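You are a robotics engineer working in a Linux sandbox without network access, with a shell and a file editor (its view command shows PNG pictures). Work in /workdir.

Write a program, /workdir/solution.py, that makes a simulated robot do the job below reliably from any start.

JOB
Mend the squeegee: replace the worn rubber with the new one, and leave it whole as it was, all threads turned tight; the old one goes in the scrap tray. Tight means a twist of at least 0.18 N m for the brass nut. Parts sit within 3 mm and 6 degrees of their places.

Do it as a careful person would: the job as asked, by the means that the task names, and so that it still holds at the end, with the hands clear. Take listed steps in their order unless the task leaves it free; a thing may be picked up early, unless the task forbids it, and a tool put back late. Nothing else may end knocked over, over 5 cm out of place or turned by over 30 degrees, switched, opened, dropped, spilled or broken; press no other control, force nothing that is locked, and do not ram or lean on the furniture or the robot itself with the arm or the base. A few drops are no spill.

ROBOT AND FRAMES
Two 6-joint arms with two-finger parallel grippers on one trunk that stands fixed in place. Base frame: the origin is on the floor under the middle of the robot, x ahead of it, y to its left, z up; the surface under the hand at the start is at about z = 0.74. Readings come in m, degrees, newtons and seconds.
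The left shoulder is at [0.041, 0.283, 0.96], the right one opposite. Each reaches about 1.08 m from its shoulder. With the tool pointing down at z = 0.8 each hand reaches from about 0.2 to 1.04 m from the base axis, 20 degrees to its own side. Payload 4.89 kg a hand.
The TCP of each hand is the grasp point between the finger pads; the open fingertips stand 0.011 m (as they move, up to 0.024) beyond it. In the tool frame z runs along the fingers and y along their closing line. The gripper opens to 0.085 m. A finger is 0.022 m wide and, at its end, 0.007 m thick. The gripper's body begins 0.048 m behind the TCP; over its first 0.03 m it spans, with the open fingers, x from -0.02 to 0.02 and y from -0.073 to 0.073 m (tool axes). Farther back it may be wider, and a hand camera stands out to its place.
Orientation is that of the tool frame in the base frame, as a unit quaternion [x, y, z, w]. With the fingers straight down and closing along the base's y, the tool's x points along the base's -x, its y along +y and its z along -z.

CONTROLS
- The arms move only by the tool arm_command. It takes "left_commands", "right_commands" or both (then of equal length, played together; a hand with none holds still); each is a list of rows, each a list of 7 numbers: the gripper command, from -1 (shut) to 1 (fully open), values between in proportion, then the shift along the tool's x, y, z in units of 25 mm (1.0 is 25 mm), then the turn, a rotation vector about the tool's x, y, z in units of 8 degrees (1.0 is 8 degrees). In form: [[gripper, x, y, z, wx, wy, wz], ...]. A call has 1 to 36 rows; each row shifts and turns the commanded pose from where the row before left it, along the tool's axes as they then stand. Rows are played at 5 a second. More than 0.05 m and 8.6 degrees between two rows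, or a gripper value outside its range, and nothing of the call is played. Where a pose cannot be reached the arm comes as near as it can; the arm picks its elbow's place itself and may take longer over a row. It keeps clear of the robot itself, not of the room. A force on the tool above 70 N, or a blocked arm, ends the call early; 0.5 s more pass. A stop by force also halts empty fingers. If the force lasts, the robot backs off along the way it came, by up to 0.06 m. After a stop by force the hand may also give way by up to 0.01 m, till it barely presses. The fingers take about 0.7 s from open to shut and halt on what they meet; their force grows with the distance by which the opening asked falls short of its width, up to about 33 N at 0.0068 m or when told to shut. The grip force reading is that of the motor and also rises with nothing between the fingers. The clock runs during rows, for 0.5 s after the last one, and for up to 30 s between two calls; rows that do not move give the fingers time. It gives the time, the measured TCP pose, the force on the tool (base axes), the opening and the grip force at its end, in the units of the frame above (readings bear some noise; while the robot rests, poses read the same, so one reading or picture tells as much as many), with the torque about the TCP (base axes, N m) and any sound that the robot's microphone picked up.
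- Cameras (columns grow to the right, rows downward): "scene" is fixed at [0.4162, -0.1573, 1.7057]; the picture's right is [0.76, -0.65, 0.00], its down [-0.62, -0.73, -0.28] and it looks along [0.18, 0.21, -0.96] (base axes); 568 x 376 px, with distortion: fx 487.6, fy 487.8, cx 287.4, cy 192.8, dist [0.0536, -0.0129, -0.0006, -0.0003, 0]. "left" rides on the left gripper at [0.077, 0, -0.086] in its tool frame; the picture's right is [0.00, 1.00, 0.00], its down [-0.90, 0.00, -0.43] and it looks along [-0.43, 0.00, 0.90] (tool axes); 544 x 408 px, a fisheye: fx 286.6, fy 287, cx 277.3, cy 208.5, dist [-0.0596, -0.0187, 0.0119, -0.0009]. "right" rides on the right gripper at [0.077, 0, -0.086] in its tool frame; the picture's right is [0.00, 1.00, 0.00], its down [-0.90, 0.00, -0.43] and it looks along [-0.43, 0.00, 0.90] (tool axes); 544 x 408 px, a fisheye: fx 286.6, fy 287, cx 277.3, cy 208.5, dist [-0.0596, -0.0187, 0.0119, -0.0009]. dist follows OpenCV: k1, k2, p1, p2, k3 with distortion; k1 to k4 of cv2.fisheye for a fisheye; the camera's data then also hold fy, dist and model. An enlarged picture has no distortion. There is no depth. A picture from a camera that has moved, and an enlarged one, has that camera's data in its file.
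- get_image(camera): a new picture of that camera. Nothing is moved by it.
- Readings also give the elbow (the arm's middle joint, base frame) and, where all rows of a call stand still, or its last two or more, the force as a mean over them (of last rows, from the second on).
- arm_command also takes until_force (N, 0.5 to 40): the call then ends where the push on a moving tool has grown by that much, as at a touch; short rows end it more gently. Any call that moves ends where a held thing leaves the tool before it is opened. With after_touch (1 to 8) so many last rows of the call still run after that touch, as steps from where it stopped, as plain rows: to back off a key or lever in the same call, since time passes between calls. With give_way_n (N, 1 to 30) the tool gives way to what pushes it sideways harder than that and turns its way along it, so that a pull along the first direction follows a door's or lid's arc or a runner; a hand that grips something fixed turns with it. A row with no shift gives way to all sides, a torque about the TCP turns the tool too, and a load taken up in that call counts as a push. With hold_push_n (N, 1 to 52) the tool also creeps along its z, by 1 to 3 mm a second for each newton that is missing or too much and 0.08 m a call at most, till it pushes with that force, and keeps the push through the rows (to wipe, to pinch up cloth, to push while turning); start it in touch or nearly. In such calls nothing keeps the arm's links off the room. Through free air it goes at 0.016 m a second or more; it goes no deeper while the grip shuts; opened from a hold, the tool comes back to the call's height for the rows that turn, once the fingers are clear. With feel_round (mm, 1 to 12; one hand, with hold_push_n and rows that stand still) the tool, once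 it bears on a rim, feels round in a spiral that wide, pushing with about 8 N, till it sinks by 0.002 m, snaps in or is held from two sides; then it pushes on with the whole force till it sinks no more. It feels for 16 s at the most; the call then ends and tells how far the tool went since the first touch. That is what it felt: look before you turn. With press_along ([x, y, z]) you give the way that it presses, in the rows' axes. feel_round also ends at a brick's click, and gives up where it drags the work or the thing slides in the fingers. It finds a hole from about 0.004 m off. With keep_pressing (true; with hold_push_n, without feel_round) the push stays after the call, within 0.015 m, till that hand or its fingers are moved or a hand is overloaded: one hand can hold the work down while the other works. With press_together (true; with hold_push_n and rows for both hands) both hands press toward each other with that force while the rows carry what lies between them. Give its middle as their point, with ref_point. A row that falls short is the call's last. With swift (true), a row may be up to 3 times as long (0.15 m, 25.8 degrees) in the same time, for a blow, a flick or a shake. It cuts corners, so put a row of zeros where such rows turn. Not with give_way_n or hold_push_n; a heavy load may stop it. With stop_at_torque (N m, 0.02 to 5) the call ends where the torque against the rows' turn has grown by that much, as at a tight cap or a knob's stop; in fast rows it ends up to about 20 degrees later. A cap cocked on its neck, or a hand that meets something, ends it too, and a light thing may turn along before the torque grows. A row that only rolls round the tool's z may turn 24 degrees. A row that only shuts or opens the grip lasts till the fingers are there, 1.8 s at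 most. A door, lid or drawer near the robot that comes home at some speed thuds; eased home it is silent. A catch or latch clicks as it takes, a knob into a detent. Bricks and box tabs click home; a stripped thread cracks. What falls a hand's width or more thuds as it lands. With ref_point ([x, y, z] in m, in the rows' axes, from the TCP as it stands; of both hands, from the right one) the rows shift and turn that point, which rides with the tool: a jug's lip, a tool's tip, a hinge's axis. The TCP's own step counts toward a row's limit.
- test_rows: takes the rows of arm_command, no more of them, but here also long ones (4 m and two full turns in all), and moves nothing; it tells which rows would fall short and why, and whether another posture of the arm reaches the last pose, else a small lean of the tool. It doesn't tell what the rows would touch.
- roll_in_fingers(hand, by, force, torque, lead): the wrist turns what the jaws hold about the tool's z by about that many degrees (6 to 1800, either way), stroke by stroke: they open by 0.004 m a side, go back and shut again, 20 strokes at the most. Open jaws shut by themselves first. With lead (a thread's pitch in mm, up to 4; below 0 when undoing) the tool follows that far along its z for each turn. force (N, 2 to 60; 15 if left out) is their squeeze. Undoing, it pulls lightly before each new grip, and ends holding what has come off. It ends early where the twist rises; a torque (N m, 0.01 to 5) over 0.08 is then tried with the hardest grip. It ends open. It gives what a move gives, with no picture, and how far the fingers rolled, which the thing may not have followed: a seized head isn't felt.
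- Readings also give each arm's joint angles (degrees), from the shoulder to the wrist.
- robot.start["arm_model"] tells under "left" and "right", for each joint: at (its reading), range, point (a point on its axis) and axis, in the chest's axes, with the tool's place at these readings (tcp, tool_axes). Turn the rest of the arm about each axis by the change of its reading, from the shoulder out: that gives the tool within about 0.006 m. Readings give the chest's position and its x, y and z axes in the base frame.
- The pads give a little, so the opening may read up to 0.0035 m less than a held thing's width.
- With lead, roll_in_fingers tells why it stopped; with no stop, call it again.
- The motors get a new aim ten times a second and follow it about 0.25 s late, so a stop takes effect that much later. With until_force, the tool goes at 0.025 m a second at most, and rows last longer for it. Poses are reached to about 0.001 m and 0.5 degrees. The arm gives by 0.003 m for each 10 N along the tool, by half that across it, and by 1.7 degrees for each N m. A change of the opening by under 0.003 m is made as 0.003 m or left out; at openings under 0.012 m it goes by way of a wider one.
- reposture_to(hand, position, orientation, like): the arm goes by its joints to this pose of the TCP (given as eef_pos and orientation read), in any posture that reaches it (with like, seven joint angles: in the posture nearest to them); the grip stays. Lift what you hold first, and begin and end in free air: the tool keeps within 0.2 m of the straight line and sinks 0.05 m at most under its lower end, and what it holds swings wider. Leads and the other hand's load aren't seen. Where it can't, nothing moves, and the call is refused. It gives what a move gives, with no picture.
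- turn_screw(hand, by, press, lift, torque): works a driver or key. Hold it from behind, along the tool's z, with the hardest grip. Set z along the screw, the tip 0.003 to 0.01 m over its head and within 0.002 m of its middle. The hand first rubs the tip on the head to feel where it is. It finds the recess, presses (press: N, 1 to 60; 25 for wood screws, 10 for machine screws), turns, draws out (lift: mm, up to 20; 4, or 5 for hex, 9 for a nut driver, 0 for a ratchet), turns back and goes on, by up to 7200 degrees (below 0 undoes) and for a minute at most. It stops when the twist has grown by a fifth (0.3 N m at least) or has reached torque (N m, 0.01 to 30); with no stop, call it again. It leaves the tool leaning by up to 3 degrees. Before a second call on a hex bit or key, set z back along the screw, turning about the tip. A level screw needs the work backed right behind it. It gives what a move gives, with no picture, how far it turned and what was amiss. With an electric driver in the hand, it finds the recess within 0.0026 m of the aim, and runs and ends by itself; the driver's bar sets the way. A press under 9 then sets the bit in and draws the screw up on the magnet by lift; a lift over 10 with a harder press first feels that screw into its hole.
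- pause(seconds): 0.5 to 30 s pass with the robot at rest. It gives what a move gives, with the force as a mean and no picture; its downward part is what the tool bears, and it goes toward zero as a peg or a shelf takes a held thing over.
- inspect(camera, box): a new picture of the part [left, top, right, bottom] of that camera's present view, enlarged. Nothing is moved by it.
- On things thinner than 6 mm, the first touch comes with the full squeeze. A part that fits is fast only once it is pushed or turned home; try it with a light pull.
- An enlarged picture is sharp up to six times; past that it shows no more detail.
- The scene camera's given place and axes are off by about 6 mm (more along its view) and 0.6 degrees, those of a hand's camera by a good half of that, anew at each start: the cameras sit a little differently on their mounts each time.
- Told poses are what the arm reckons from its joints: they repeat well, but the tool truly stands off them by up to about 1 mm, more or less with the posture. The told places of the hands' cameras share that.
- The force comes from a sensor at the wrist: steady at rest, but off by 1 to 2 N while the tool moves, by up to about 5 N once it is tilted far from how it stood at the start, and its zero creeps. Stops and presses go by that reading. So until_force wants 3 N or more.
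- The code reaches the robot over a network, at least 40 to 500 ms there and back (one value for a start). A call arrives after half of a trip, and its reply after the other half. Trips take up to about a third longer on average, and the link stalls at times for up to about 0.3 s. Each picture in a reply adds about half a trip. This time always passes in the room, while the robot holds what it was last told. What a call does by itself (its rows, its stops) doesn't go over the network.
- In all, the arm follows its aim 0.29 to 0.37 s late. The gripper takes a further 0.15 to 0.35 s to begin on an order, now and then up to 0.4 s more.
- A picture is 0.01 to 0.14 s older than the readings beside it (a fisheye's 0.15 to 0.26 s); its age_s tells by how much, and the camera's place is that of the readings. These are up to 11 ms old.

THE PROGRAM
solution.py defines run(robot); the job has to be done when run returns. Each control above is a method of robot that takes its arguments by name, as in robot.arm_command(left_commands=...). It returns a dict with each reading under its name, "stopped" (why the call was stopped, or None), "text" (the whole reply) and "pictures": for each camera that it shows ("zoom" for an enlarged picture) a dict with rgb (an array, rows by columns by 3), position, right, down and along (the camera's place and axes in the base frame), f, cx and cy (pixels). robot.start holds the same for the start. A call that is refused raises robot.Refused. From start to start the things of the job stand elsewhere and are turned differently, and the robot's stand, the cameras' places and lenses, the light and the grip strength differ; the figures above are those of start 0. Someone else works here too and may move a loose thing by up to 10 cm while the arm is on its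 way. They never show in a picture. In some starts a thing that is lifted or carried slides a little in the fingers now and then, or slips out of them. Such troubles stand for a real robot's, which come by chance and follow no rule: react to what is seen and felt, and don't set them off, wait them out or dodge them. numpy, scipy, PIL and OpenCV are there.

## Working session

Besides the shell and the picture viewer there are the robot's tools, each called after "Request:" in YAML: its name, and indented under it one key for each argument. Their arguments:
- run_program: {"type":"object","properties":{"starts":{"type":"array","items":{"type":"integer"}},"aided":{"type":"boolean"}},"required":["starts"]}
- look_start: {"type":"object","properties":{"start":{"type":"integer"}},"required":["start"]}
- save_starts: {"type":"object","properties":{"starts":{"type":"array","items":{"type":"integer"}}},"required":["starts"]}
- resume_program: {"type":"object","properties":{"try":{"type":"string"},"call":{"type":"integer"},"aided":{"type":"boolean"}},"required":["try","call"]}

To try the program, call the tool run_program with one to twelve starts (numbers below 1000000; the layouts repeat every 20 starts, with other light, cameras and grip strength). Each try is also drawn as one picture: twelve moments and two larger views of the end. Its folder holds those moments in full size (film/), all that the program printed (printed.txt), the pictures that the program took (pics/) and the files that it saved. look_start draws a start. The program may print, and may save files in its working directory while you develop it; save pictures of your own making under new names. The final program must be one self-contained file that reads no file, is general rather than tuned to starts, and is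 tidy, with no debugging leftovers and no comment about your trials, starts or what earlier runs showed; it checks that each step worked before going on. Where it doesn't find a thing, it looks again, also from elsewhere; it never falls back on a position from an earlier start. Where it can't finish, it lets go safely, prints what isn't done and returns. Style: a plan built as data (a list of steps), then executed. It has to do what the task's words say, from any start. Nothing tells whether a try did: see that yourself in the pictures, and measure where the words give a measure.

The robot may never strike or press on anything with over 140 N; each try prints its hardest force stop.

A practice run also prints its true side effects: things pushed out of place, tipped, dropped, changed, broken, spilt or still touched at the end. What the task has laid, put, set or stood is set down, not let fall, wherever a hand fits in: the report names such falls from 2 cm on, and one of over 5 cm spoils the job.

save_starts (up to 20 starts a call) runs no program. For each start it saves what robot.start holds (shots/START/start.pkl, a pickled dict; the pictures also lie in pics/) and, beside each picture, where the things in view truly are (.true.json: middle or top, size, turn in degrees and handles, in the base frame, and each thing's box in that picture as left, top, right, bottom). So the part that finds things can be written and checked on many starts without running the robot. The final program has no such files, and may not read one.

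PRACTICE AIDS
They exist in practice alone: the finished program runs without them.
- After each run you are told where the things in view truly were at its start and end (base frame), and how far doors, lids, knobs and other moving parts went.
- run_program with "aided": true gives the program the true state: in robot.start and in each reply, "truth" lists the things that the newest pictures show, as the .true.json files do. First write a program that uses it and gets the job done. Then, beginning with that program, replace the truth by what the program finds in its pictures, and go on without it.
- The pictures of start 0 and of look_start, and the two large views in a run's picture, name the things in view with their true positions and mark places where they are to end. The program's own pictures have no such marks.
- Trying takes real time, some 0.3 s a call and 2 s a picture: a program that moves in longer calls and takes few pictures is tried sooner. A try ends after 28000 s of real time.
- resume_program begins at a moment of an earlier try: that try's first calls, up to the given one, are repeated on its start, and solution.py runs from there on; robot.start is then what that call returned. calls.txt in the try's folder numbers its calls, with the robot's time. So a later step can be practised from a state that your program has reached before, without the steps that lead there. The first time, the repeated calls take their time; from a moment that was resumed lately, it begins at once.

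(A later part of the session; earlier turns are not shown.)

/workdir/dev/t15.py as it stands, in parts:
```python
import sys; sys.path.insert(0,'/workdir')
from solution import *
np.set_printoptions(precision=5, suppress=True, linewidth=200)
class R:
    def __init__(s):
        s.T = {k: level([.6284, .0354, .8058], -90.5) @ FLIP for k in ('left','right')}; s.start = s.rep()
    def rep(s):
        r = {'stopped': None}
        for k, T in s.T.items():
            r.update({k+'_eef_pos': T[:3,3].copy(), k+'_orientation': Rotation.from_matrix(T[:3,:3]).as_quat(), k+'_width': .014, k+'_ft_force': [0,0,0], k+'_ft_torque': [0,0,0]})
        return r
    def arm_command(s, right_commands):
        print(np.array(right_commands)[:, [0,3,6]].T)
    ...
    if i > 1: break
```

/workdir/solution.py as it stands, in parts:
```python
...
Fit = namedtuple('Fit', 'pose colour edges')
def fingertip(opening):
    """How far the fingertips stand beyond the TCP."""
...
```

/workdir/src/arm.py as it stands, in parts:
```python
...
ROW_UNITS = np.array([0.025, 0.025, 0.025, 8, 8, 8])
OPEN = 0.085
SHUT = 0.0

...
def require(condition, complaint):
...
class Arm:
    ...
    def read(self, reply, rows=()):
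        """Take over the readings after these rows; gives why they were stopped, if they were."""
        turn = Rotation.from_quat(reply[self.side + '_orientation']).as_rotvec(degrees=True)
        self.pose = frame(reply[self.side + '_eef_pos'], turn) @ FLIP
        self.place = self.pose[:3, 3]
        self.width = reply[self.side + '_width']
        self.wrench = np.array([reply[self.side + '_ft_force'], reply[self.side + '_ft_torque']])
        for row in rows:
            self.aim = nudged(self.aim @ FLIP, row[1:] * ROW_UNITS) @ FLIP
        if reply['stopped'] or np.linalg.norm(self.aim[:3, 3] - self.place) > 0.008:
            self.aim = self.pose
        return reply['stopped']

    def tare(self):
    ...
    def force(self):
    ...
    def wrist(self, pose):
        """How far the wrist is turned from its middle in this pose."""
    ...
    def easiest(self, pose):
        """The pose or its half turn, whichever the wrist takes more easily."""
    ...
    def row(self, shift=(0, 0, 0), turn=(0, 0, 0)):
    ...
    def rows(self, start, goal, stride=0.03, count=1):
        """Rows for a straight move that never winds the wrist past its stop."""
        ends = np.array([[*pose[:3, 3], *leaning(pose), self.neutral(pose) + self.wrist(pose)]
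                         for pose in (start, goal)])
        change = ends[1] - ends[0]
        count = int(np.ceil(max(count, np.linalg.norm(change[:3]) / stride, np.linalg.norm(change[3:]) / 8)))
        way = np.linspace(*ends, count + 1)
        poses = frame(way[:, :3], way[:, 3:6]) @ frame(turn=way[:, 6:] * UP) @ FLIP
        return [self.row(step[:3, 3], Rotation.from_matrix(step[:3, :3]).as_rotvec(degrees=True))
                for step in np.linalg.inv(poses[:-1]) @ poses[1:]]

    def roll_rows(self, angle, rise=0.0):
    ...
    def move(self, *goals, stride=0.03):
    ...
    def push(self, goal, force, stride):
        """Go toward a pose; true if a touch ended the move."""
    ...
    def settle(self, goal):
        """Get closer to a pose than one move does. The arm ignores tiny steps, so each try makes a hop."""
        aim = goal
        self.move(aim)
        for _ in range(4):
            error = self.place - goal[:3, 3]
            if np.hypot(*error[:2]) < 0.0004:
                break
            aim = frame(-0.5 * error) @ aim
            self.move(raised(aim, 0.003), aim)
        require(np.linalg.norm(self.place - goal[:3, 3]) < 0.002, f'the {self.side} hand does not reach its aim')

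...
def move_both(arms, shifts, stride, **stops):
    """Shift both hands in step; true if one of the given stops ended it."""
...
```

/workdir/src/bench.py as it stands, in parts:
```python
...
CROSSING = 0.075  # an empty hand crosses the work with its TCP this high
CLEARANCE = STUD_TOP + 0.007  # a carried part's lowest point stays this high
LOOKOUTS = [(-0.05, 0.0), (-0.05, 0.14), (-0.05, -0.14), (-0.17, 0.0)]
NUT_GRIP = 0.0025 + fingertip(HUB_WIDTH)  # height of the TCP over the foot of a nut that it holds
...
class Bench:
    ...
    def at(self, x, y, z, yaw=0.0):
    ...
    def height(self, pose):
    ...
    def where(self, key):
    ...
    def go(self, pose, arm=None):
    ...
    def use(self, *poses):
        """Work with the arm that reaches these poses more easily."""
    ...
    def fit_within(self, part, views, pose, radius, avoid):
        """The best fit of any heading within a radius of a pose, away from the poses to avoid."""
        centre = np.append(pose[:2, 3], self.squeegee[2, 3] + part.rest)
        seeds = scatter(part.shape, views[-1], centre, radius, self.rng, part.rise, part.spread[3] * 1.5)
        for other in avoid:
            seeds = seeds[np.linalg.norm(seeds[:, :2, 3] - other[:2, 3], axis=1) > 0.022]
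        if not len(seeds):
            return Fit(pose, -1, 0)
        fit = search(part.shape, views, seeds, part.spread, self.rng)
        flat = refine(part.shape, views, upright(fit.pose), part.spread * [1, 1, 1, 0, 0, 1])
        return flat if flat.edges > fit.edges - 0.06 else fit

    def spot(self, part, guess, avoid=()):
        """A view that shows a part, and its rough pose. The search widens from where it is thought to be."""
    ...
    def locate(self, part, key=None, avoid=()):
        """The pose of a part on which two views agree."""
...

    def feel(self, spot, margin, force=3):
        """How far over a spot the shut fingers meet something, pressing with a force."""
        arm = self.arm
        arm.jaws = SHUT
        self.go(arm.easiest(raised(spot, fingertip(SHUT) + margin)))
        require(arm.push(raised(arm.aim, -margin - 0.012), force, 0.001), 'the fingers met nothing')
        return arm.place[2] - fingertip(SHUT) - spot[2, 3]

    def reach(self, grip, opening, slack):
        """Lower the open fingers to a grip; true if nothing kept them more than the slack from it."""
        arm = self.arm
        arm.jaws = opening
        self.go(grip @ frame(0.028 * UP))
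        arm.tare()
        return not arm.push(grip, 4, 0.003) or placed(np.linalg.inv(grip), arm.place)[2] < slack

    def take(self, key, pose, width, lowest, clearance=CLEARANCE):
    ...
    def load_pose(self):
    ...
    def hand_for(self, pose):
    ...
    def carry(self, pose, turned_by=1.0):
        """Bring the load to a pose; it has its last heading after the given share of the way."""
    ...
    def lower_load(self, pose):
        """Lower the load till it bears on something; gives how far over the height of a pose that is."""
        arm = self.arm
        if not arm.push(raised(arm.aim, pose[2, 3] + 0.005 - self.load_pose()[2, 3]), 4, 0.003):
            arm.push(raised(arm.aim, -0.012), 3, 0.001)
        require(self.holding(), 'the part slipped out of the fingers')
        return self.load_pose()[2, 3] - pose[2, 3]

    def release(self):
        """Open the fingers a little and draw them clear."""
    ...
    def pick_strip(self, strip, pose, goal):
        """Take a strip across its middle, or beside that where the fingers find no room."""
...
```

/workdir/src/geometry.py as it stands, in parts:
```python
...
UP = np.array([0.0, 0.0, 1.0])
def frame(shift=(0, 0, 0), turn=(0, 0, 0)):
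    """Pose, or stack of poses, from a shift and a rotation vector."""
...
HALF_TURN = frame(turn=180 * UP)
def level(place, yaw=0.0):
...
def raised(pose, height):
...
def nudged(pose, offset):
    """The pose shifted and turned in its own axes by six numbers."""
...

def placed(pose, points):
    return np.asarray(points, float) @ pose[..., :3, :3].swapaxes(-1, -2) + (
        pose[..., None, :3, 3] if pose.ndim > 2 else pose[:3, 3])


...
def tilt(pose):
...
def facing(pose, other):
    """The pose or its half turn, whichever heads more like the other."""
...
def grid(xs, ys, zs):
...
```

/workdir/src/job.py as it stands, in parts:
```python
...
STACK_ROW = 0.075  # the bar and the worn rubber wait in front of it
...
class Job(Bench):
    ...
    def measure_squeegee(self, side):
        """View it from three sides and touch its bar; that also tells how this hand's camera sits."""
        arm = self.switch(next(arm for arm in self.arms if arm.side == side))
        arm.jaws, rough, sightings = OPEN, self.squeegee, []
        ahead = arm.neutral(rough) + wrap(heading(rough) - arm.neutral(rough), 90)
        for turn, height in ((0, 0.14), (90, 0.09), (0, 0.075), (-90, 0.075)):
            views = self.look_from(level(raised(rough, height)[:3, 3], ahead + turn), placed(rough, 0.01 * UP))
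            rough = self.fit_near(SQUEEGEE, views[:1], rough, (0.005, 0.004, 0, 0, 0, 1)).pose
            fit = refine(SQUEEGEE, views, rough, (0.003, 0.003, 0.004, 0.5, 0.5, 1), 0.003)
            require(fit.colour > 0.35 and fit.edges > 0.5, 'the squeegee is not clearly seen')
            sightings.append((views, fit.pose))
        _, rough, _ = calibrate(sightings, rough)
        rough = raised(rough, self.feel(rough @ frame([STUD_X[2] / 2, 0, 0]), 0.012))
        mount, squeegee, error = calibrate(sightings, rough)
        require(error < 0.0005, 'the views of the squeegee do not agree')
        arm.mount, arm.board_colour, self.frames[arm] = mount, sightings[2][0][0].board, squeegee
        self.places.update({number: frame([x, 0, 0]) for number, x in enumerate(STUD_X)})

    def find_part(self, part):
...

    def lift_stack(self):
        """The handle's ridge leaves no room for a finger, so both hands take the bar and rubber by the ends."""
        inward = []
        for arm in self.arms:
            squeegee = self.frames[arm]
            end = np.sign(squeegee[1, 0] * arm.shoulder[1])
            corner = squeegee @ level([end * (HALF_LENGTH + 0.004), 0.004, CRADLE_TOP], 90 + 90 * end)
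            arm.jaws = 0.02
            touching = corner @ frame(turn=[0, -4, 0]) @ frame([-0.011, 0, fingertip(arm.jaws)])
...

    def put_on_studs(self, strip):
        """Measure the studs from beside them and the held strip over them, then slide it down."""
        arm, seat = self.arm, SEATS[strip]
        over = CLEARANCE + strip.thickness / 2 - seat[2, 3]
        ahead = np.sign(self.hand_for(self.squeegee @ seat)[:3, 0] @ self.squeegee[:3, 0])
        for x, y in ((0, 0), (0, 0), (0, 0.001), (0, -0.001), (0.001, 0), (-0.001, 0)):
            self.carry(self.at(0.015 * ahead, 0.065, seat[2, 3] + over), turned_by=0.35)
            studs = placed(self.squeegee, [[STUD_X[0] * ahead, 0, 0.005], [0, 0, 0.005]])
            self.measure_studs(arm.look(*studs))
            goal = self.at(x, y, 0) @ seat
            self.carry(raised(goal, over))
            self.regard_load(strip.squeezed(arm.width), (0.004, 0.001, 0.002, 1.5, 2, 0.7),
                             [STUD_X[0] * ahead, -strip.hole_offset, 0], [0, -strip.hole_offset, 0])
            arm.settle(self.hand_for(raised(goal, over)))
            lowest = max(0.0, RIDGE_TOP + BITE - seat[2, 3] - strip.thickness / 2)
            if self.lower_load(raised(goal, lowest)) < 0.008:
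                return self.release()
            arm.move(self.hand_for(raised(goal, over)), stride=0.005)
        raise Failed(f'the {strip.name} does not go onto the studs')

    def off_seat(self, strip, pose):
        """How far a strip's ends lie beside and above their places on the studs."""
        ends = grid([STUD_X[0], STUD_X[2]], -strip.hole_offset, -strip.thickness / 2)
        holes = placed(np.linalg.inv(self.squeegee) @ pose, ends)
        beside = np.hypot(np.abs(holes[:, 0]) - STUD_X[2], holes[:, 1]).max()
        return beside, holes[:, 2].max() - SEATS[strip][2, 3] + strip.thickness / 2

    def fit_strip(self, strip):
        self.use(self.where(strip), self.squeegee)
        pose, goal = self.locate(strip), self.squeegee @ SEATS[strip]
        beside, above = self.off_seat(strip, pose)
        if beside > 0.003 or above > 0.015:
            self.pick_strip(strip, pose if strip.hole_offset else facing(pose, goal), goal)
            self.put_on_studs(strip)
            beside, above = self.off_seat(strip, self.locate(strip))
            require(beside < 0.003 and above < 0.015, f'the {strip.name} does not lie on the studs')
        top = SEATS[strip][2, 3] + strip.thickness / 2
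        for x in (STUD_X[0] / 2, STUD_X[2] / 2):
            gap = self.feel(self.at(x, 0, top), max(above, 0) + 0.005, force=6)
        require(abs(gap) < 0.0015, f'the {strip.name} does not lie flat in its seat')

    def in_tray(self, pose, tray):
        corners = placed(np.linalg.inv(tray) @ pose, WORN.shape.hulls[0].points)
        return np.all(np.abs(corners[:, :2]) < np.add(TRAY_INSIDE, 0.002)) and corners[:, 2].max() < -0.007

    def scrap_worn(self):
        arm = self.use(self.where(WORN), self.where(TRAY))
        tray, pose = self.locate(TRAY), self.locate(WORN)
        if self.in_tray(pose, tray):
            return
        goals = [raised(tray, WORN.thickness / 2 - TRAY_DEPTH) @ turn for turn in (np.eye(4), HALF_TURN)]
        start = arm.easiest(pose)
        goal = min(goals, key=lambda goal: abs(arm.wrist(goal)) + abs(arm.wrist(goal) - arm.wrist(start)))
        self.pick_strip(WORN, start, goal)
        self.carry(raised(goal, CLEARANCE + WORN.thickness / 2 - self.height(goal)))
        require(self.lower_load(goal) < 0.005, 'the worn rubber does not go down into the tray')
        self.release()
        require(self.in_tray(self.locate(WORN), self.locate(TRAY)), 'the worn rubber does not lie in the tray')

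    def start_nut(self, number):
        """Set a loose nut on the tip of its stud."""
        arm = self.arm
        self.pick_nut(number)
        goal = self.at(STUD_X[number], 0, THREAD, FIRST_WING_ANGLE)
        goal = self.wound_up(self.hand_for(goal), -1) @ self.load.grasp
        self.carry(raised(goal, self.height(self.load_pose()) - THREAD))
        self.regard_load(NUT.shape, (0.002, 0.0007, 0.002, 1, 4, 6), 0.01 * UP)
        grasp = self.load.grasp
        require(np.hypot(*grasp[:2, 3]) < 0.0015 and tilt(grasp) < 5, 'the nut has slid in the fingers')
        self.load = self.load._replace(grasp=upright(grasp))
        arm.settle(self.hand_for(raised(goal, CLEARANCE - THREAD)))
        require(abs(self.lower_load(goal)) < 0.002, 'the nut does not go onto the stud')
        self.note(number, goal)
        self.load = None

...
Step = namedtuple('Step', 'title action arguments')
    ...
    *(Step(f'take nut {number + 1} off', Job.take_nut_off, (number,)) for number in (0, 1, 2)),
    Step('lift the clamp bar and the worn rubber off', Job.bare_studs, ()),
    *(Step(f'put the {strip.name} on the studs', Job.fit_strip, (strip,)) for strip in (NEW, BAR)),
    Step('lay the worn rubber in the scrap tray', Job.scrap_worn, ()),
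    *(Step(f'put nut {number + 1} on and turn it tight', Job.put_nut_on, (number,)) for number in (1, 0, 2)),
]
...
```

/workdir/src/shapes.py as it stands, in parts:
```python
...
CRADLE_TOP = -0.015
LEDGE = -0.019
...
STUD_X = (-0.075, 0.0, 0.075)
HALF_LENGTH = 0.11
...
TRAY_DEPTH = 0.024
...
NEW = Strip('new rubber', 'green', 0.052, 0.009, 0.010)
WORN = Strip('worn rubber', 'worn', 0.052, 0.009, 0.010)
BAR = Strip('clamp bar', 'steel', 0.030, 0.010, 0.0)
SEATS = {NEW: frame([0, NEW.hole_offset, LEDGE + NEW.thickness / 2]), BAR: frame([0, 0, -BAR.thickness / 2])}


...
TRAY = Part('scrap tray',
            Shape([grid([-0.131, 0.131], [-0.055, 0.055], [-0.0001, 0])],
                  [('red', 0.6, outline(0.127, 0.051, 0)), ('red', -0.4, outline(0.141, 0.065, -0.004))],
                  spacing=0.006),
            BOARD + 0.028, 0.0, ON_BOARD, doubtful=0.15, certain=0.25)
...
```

```bash
cd /workdir && cp -r src dev/src_013 && python - <<'E'
import re
def sub(path, old, new):
    s = open(path).read(); assert s.count(old) == 1, (path, old, s.count(old)); open(path, 'w').write(s.replace(old, new))
# geometry
sub('src/geometry.py', '''def placed(pose, points):''', '''def offset_between(pose, other):
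    """The six numbers that nudge one pose onto another."""
    step = np.linalg.inv(pose) @ other
    return np.append(step[:3, 3], Rotation.from_matrix(step[:3, :3]).as_rotvec(degrees=True))


def placed(pose, points):''')
# arm
sub('src/arm.py', '''OPEN = 0.085
''', '''PLAY = np.array([0.001, 0.001, 0.001, 0.6, 0.6, 0.6])  # how nearly the arm reaches its commanded pose
OPEN = 0.085
''')
sub('src/arm.py', '''        """Take over the readings after these rows; gives why they were stopped, if they were."""
''', '''        """Take over the readings after these rows; gives why they were stopped, if they were.

        Rows are relative and the commanded pose is never told, so it is reckoned from the rows and
        drawn toward the measured pose.
        """
''')
sub('src/arm.py', '''        if reply['stopped'] or np.linalg.norm(self.aim[:3, 3] - self.place) > 0.008:
            self.aim = self.pose
''', '''        doubt = np.clip(offset_between(self.pose, self.aim), -PLAY, PLAY)
        self.aim = nudged(self.pose, doubt / 2) if rows and not reply['stopped'] else self.pose
''')
sub('src/arm.py', '''        return [self.row(step[:3, 3], Rotation.from_matrix(step[:3, :3]).as_rotvec(degrees=True))
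                for step in np.linalg.inv(poses[:-1]) @ poses[1:]]
''', '''        return [self.row(*offset_between(*step).reshape(2, 3)) for step in zip(poses, poses[1:])]
''')
sub('src/arm.py', '''        aim = goal
        self.move(aim)
        for _ in range(4):
            error = self.place - goal[:3, 3]
            if np.hypot(*error[:2]) < 0.0004:
                break
            aim = frame(-0.5 * error) @ aim
            self.move(raised(aim, 0.003), aim)
''', '''        self.move(goal)
        for _ in range(4):
            if np.linalg.norm(self.place[:2] - goal[:2, 3]) > 0.0004:
                self.move(raised(goal, 0.003), goal)
''')
# shapes
sub('src/shapes.py', '''SEATS = {NEW: frame([0, NEW.hole_offset, LEDGE + NEW.thickness / 2]), BAR: frame([0, 0, -BAR.thickness / 2])}
''', '''SEATS = {strip: frame([0, strip.hole_offset, foot + strip.thickness / 2])
         for strip, foot in ((NEW, LEDGE), (WORN, LEDGE), (BAR, -BAR.thickness))}
''')
# bench
sub('src/bench.py', '''LOOKOUTS =''', '''FAR_EDGE = 0.14  # the board ends this far beyond the studs, and the leaflet stands behind it
LOOKOUTS =''')
sub('src/bench.py', '''        return flat if flat.edges > fit.edges - 0.06 else fit
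''', '''        fit = flat if flat.edges > fit.edges - 0.06 else fit
        _, y, z = placed(np.linalg.inv(self.squeegee), fit.pose[:3, 3])
        return fit if y < FAR_EDGE and z > part.rest - 0.02 and tilt(fit.pose) < 45 else Fit(pose, -1, 0)
''')
sub('src/bench.py', '''    def feel(self, spot, margin, force=3):
        """How far over a spot the shut fingers meet something, pressing with a force."""
        arm = self.arm
        arm.jaws = SHUT
        self.go(arm.easiest(raised(spot, fingertip(SHUT) + margin)))
        require(arm.push(raised(arm.aim, -margin - 0.012), force, 0.001), 'the fingers met nothing')
        return arm.place[2] - fingertip(SHUT) - spot[2, 3]

    def reach(self, grip, opening, slack):
        """Lower the open fingers to a grip; true if nothing kept them more than the slack from it."""
        arm = self.arm
        arm.jaws = opening
        self.go(grip @ frame(0.028 * UP))
        arm.tare()
        return not arm.push(grip, 4, 0.003) or placed(np.linalg.inv(grip), arm.place)[2] < slack
''', '''    def reach(self, pose, opening, slack=0.0, arm=None):
        """Come down on a pose, ready to stop at a touch; true if the fingers got to within the slack of it."""
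        arm = arm or self.arm
        arm.jaws = opening
        self.go(pose @ frame(max(0.028, CROSSING - self.height(pose)) * UP), arm)
        arm.tare()
        touched = arm.push(pose @ frame(0.012 * UP), 4, 0.004) or arm.push(pose, 4, 0.003)
        return not touched or placed(np.linalg.inv(pose), arm.place)[2] < slack

    def feel(self, spot, margin, force=3):
        """How far over a spot the shut fingers meet something, pressing with a force."""
        arm = self.arm
        if self.reach(arm.easiest(raised(spot, fingertip(SHUT) + margin)), SHUT):
            require(arm.push(raised(arm.aim, -margin - 0.012), force, 0.001), 'the fingers met nothing')
        return arm.place[2] - fingertip(SHUT) - spot[2, 3]
''')
sub('src/bench.py', '''        if not arm.push(raised(arm.aim, pose[2, 3] + 0.005 - self.load_pose()[2, 3]), 4, 0.003):
''', '''        if not arm.push(self.hand_for(raised(pose, 0.005)), 4, 0.003):
''')
E
python - <<'E'
def sub(path, old, new):
    s = open(path).read(); assert s.count(old) == 1, (path, old, s.count(old)); open(path, 'w').write(s.replace(old, new))
s = open('/workdir/src/job.py').read()
a = s.index('    def lift_stack(self):'); b = s.index('    def put_on_studs(self')
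s = s[:a] + '''    def off_seat(self, strip, pose):
        """How far a strip's holes lie beside and above their places on the studs."""
        ends = grid([STUD_X[0], STUD_X[2]], -strip.hole_offset, -strip.thickness / 2)
        holes = placed(np.linalg.inv(self.squeegee) @ pose, ends)
        beside = np.hypot(np.abs(holes[:, 0]) - STUD_X[2], holes[:, 1]).max()
        return beside, holes[:, 2].max() - SEATS[strip][2, 3] + strip.thickness / 2

    def on_studs(self, strip, pose):
        beside, above = self.off_seat(strip, pose)
        return beside < 0.004 and above < 0.015

    def flank(self, arm, strip):
        """Set a hand's fingers beside one end of a seated strip; gives the way toward the strip."""
        squeegee, opening = self.frames[arm], 0.016
        end = np.sign(squeegee[1, 0] * arm.shoulder[1])
        corner = squeegee @ level([end * (HALF_LENGTH + 0.004), strip.hole_offset, CRADLE_TOP], 90 + 90 * end)
        touching = corner @ frame(turn=[0, -4, 0]) @ frame([-0.011, 0, fingertip(opening)])
        require(self.reach(raised(touching, 0.004), opening, arm=arm) and arm.push(raised(touching, -0.004), 3, 0.001),
                "the cradle's end is not where it was seen")
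        arm.move(raised(arm.aim, max(0.0015, SEATS[strip][2, 3] - 0.002 - CRADLE_TOP)))
        arm.tare()
        return corner[:3, 0]

    def lift_by_ends(self, strip):
        """The handle's ridge leaves no room for a finger, so both hands take a strip off by its ends."""
        def squeeze():
            return np.array([-arm.force @ way for arm, way in zip(self.arms, inward)])

        inward = np.array([self.flank(arm, strip) for arm in self.arms])
        rise = CLEARANCE + strip.thickness / 2 - SEATS[strip][2, 3]
        try:
            move_both(self.arms, 0.003 * inward, 0.002)
            for _ in range(10):
                if squeeze().mean() < 10:
                    move_both(self.arms, 0.001 * inward * (squeeze() < squeeze().min() + 3)[:, None], 0.002)
            for shift, stride in ((rise * UP, 0.003), ((STACK_ROW - strip.hole_offset) * self.squeegee[:3, 1], 0.01)):
                require(squeeze().min() > 5, f'the hands have no hold on the {strip.name}')
                move_both(self.arms, [shift, shift], stride)
            self.places[strip] = frame([0, STACK_ROW, strip.rest])
        finally:
            move_both(self.arms, [-0.052 * UP] * 2, 0.002, until_force=4)
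            move_both(self.arms, -0.008 * inward, 0.002)
            move_both(self.arms, [0.08 * UP] * 2, 0.02)

    def lay_strip(self, strip, pose, goal, margin):
        """Take a strip and lay it down, either way round, within a margin of the height of a goal."""
        arm = self.arm
        pose = arm.easiest(pose)
        goal = min(goal, goal @ HALF_TURN, key=lambda end: abs(arm.wrist(end)) + abs(arm.wrist(end) - arm.wrist(pose)))
        self.pick_strip(strip, pose, goal)
        self.carry(raised(goal, CLEARANCE + strip.thickness / 2 - self.height(goal)))
        require(self.lower_load(goal) < margin, f'the {strip.name} does not go down')
        self.release()

    def take_strip_off(self, strip):
        self.use(self.squeegee)
        if self.on_studs(strip, self.locate(strip)):
            self.lift_by_ends(strip)
            self.use(self.squeegee)
            require(not self.on_studs(strip, self.locate(strip)), f'the {strip.name} is still on the studs')
        if self.places[strip][1, 3] < STACK_ROW / 2 and abs(self.places[strip][0, 3]) < HALF_LENGTH:
            self.lay_strip(strip, self.where(strip), self.at(0, STACK_ROW, strip.rest), 0.015)

''' + s[b:]
a = s.rindex('    def off_seat(self'); b = s.index('    def in_tray(')
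s = s[:a] + '''    def fit_strip(self, strip):
        self.use(self.where(strip), self.squeegee)
        pose, goal = self.locate(strip), self.squeegee @ SEATS[strip]
        if not self.on_studs(strip, pose):
            self.pick_strip(strip, pose if strip.hole_offset else facing(pose, goal), goal)
            self.put_on_studs(strip)
            pose = self.locate(strip)
            require(self.on_studs(strip, pose), f'the {strip.name} does not lie on the studs')
        margin = max(self.off_seat(strip, pose)[1], 0) + 0.005
        for x in (STUD_X[0] / 2, STUD_X[2] / 2):
            gap = self.feel(self.at(x, 0, SEATS[strip][2, 3] + strip.thickness / 2), margin, force=6)
        require(abs(gap) < 0.0015, f'the {strip.name} does not lie flat in its seat')

''' + s[b:]
a = s.index('    def scrap_worn(self'); b = s.index('    def start_nut(')
s = s[:a] + '''    def scrap_worn(self):
        self.use(self.where(WORN), self.where(TRAY))
        tray, pose = self.locate(TRAY), self.locate(WORN)
        if not self.in_tray(pose, tray):
            self.lay_strip(WORN, pose, raised(tray, WORN.thickness / 2 - TRAY_DEPTH), 0.005)
            require(self.in_tray(self.locate(WORN), self.locate(TRAY)), 'the worn rubber does not lie in the tray')

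''' + s[b:]
open('/workdir/src/job.py', 'w').write(s)
p = '/workdir/src/job.py'
sub(p, '''    Step('lift the clamp bar and the worn rubber off', Job.bare_studs, ()),
    *(Step(f'put the {strip.name} on the studs', Job.fit_strip, (strip,)) for strip in (NEW, BAR)),
    Step('lay the worn rubber in the scrap tray', Job.scrap_worn, ()),
''', '''    *(Step(f'lift the {strip.name} off', Job.take_strip_off, (strip,)) for strip in (BAR, WORN)),
    Step('lay the worn rubber in the scrap tray', Job.scrap_worn, ()),
    *(Step(f'put the {strip.name} on the studs', Job.fit_strip, (strip,)) for strip in (NEW, BAR)),
''')
sub(p, '''        self.places.update({number: frame([x, 0, 0]) for number, x in enumerate(STUD_X)})
''', '''        self.places = {BAR: SEATS[BAR], WORN: SEATS[WORN], **dict(enumerate(frame(grid(STUD_X, 0, 0))))}
''')
E
cd /workdir && ./build.sh dev/hook.py && python dev/t15.py | grep -v "^ *\[" ; python -c "
from solution import *
print(grid(STUD_X,0,0))"; cat > dev/sm.sh <<'E'
#!/bin/bash
# sm.sh run : failures per start
for d in /workdir/runs/$1_start*; do echo "## $(basename $d) $(tail -1 $d/log.txt | cut -c1-20) $(grep -c '^==' $d/log.txt) steps"; awk '/^==/{t=$0} /^!!/{print "   " substr(t,4) " -> " substr($0,11,130)}' $d/log.txt; done
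E
chmod +x dev/sm.sh
```

```text
1280 solution.py
0.0009796116335919398 [0.6284  0.0354  0.80638] [0.6284  0.0354  0.80638]
0.0014796116335919398 [0.6284  0.0354  0.80688] [0.6284  0.0354  0.80688]
0.0019796116335919402 [0.6284  0.0354  0.80738] [0.6284  0.0354  0.80738]
[[-0.075  0.     0.   ]
 [ 0.     0.     0.   ]
 [ 0.075  0.     0.   ]]
```

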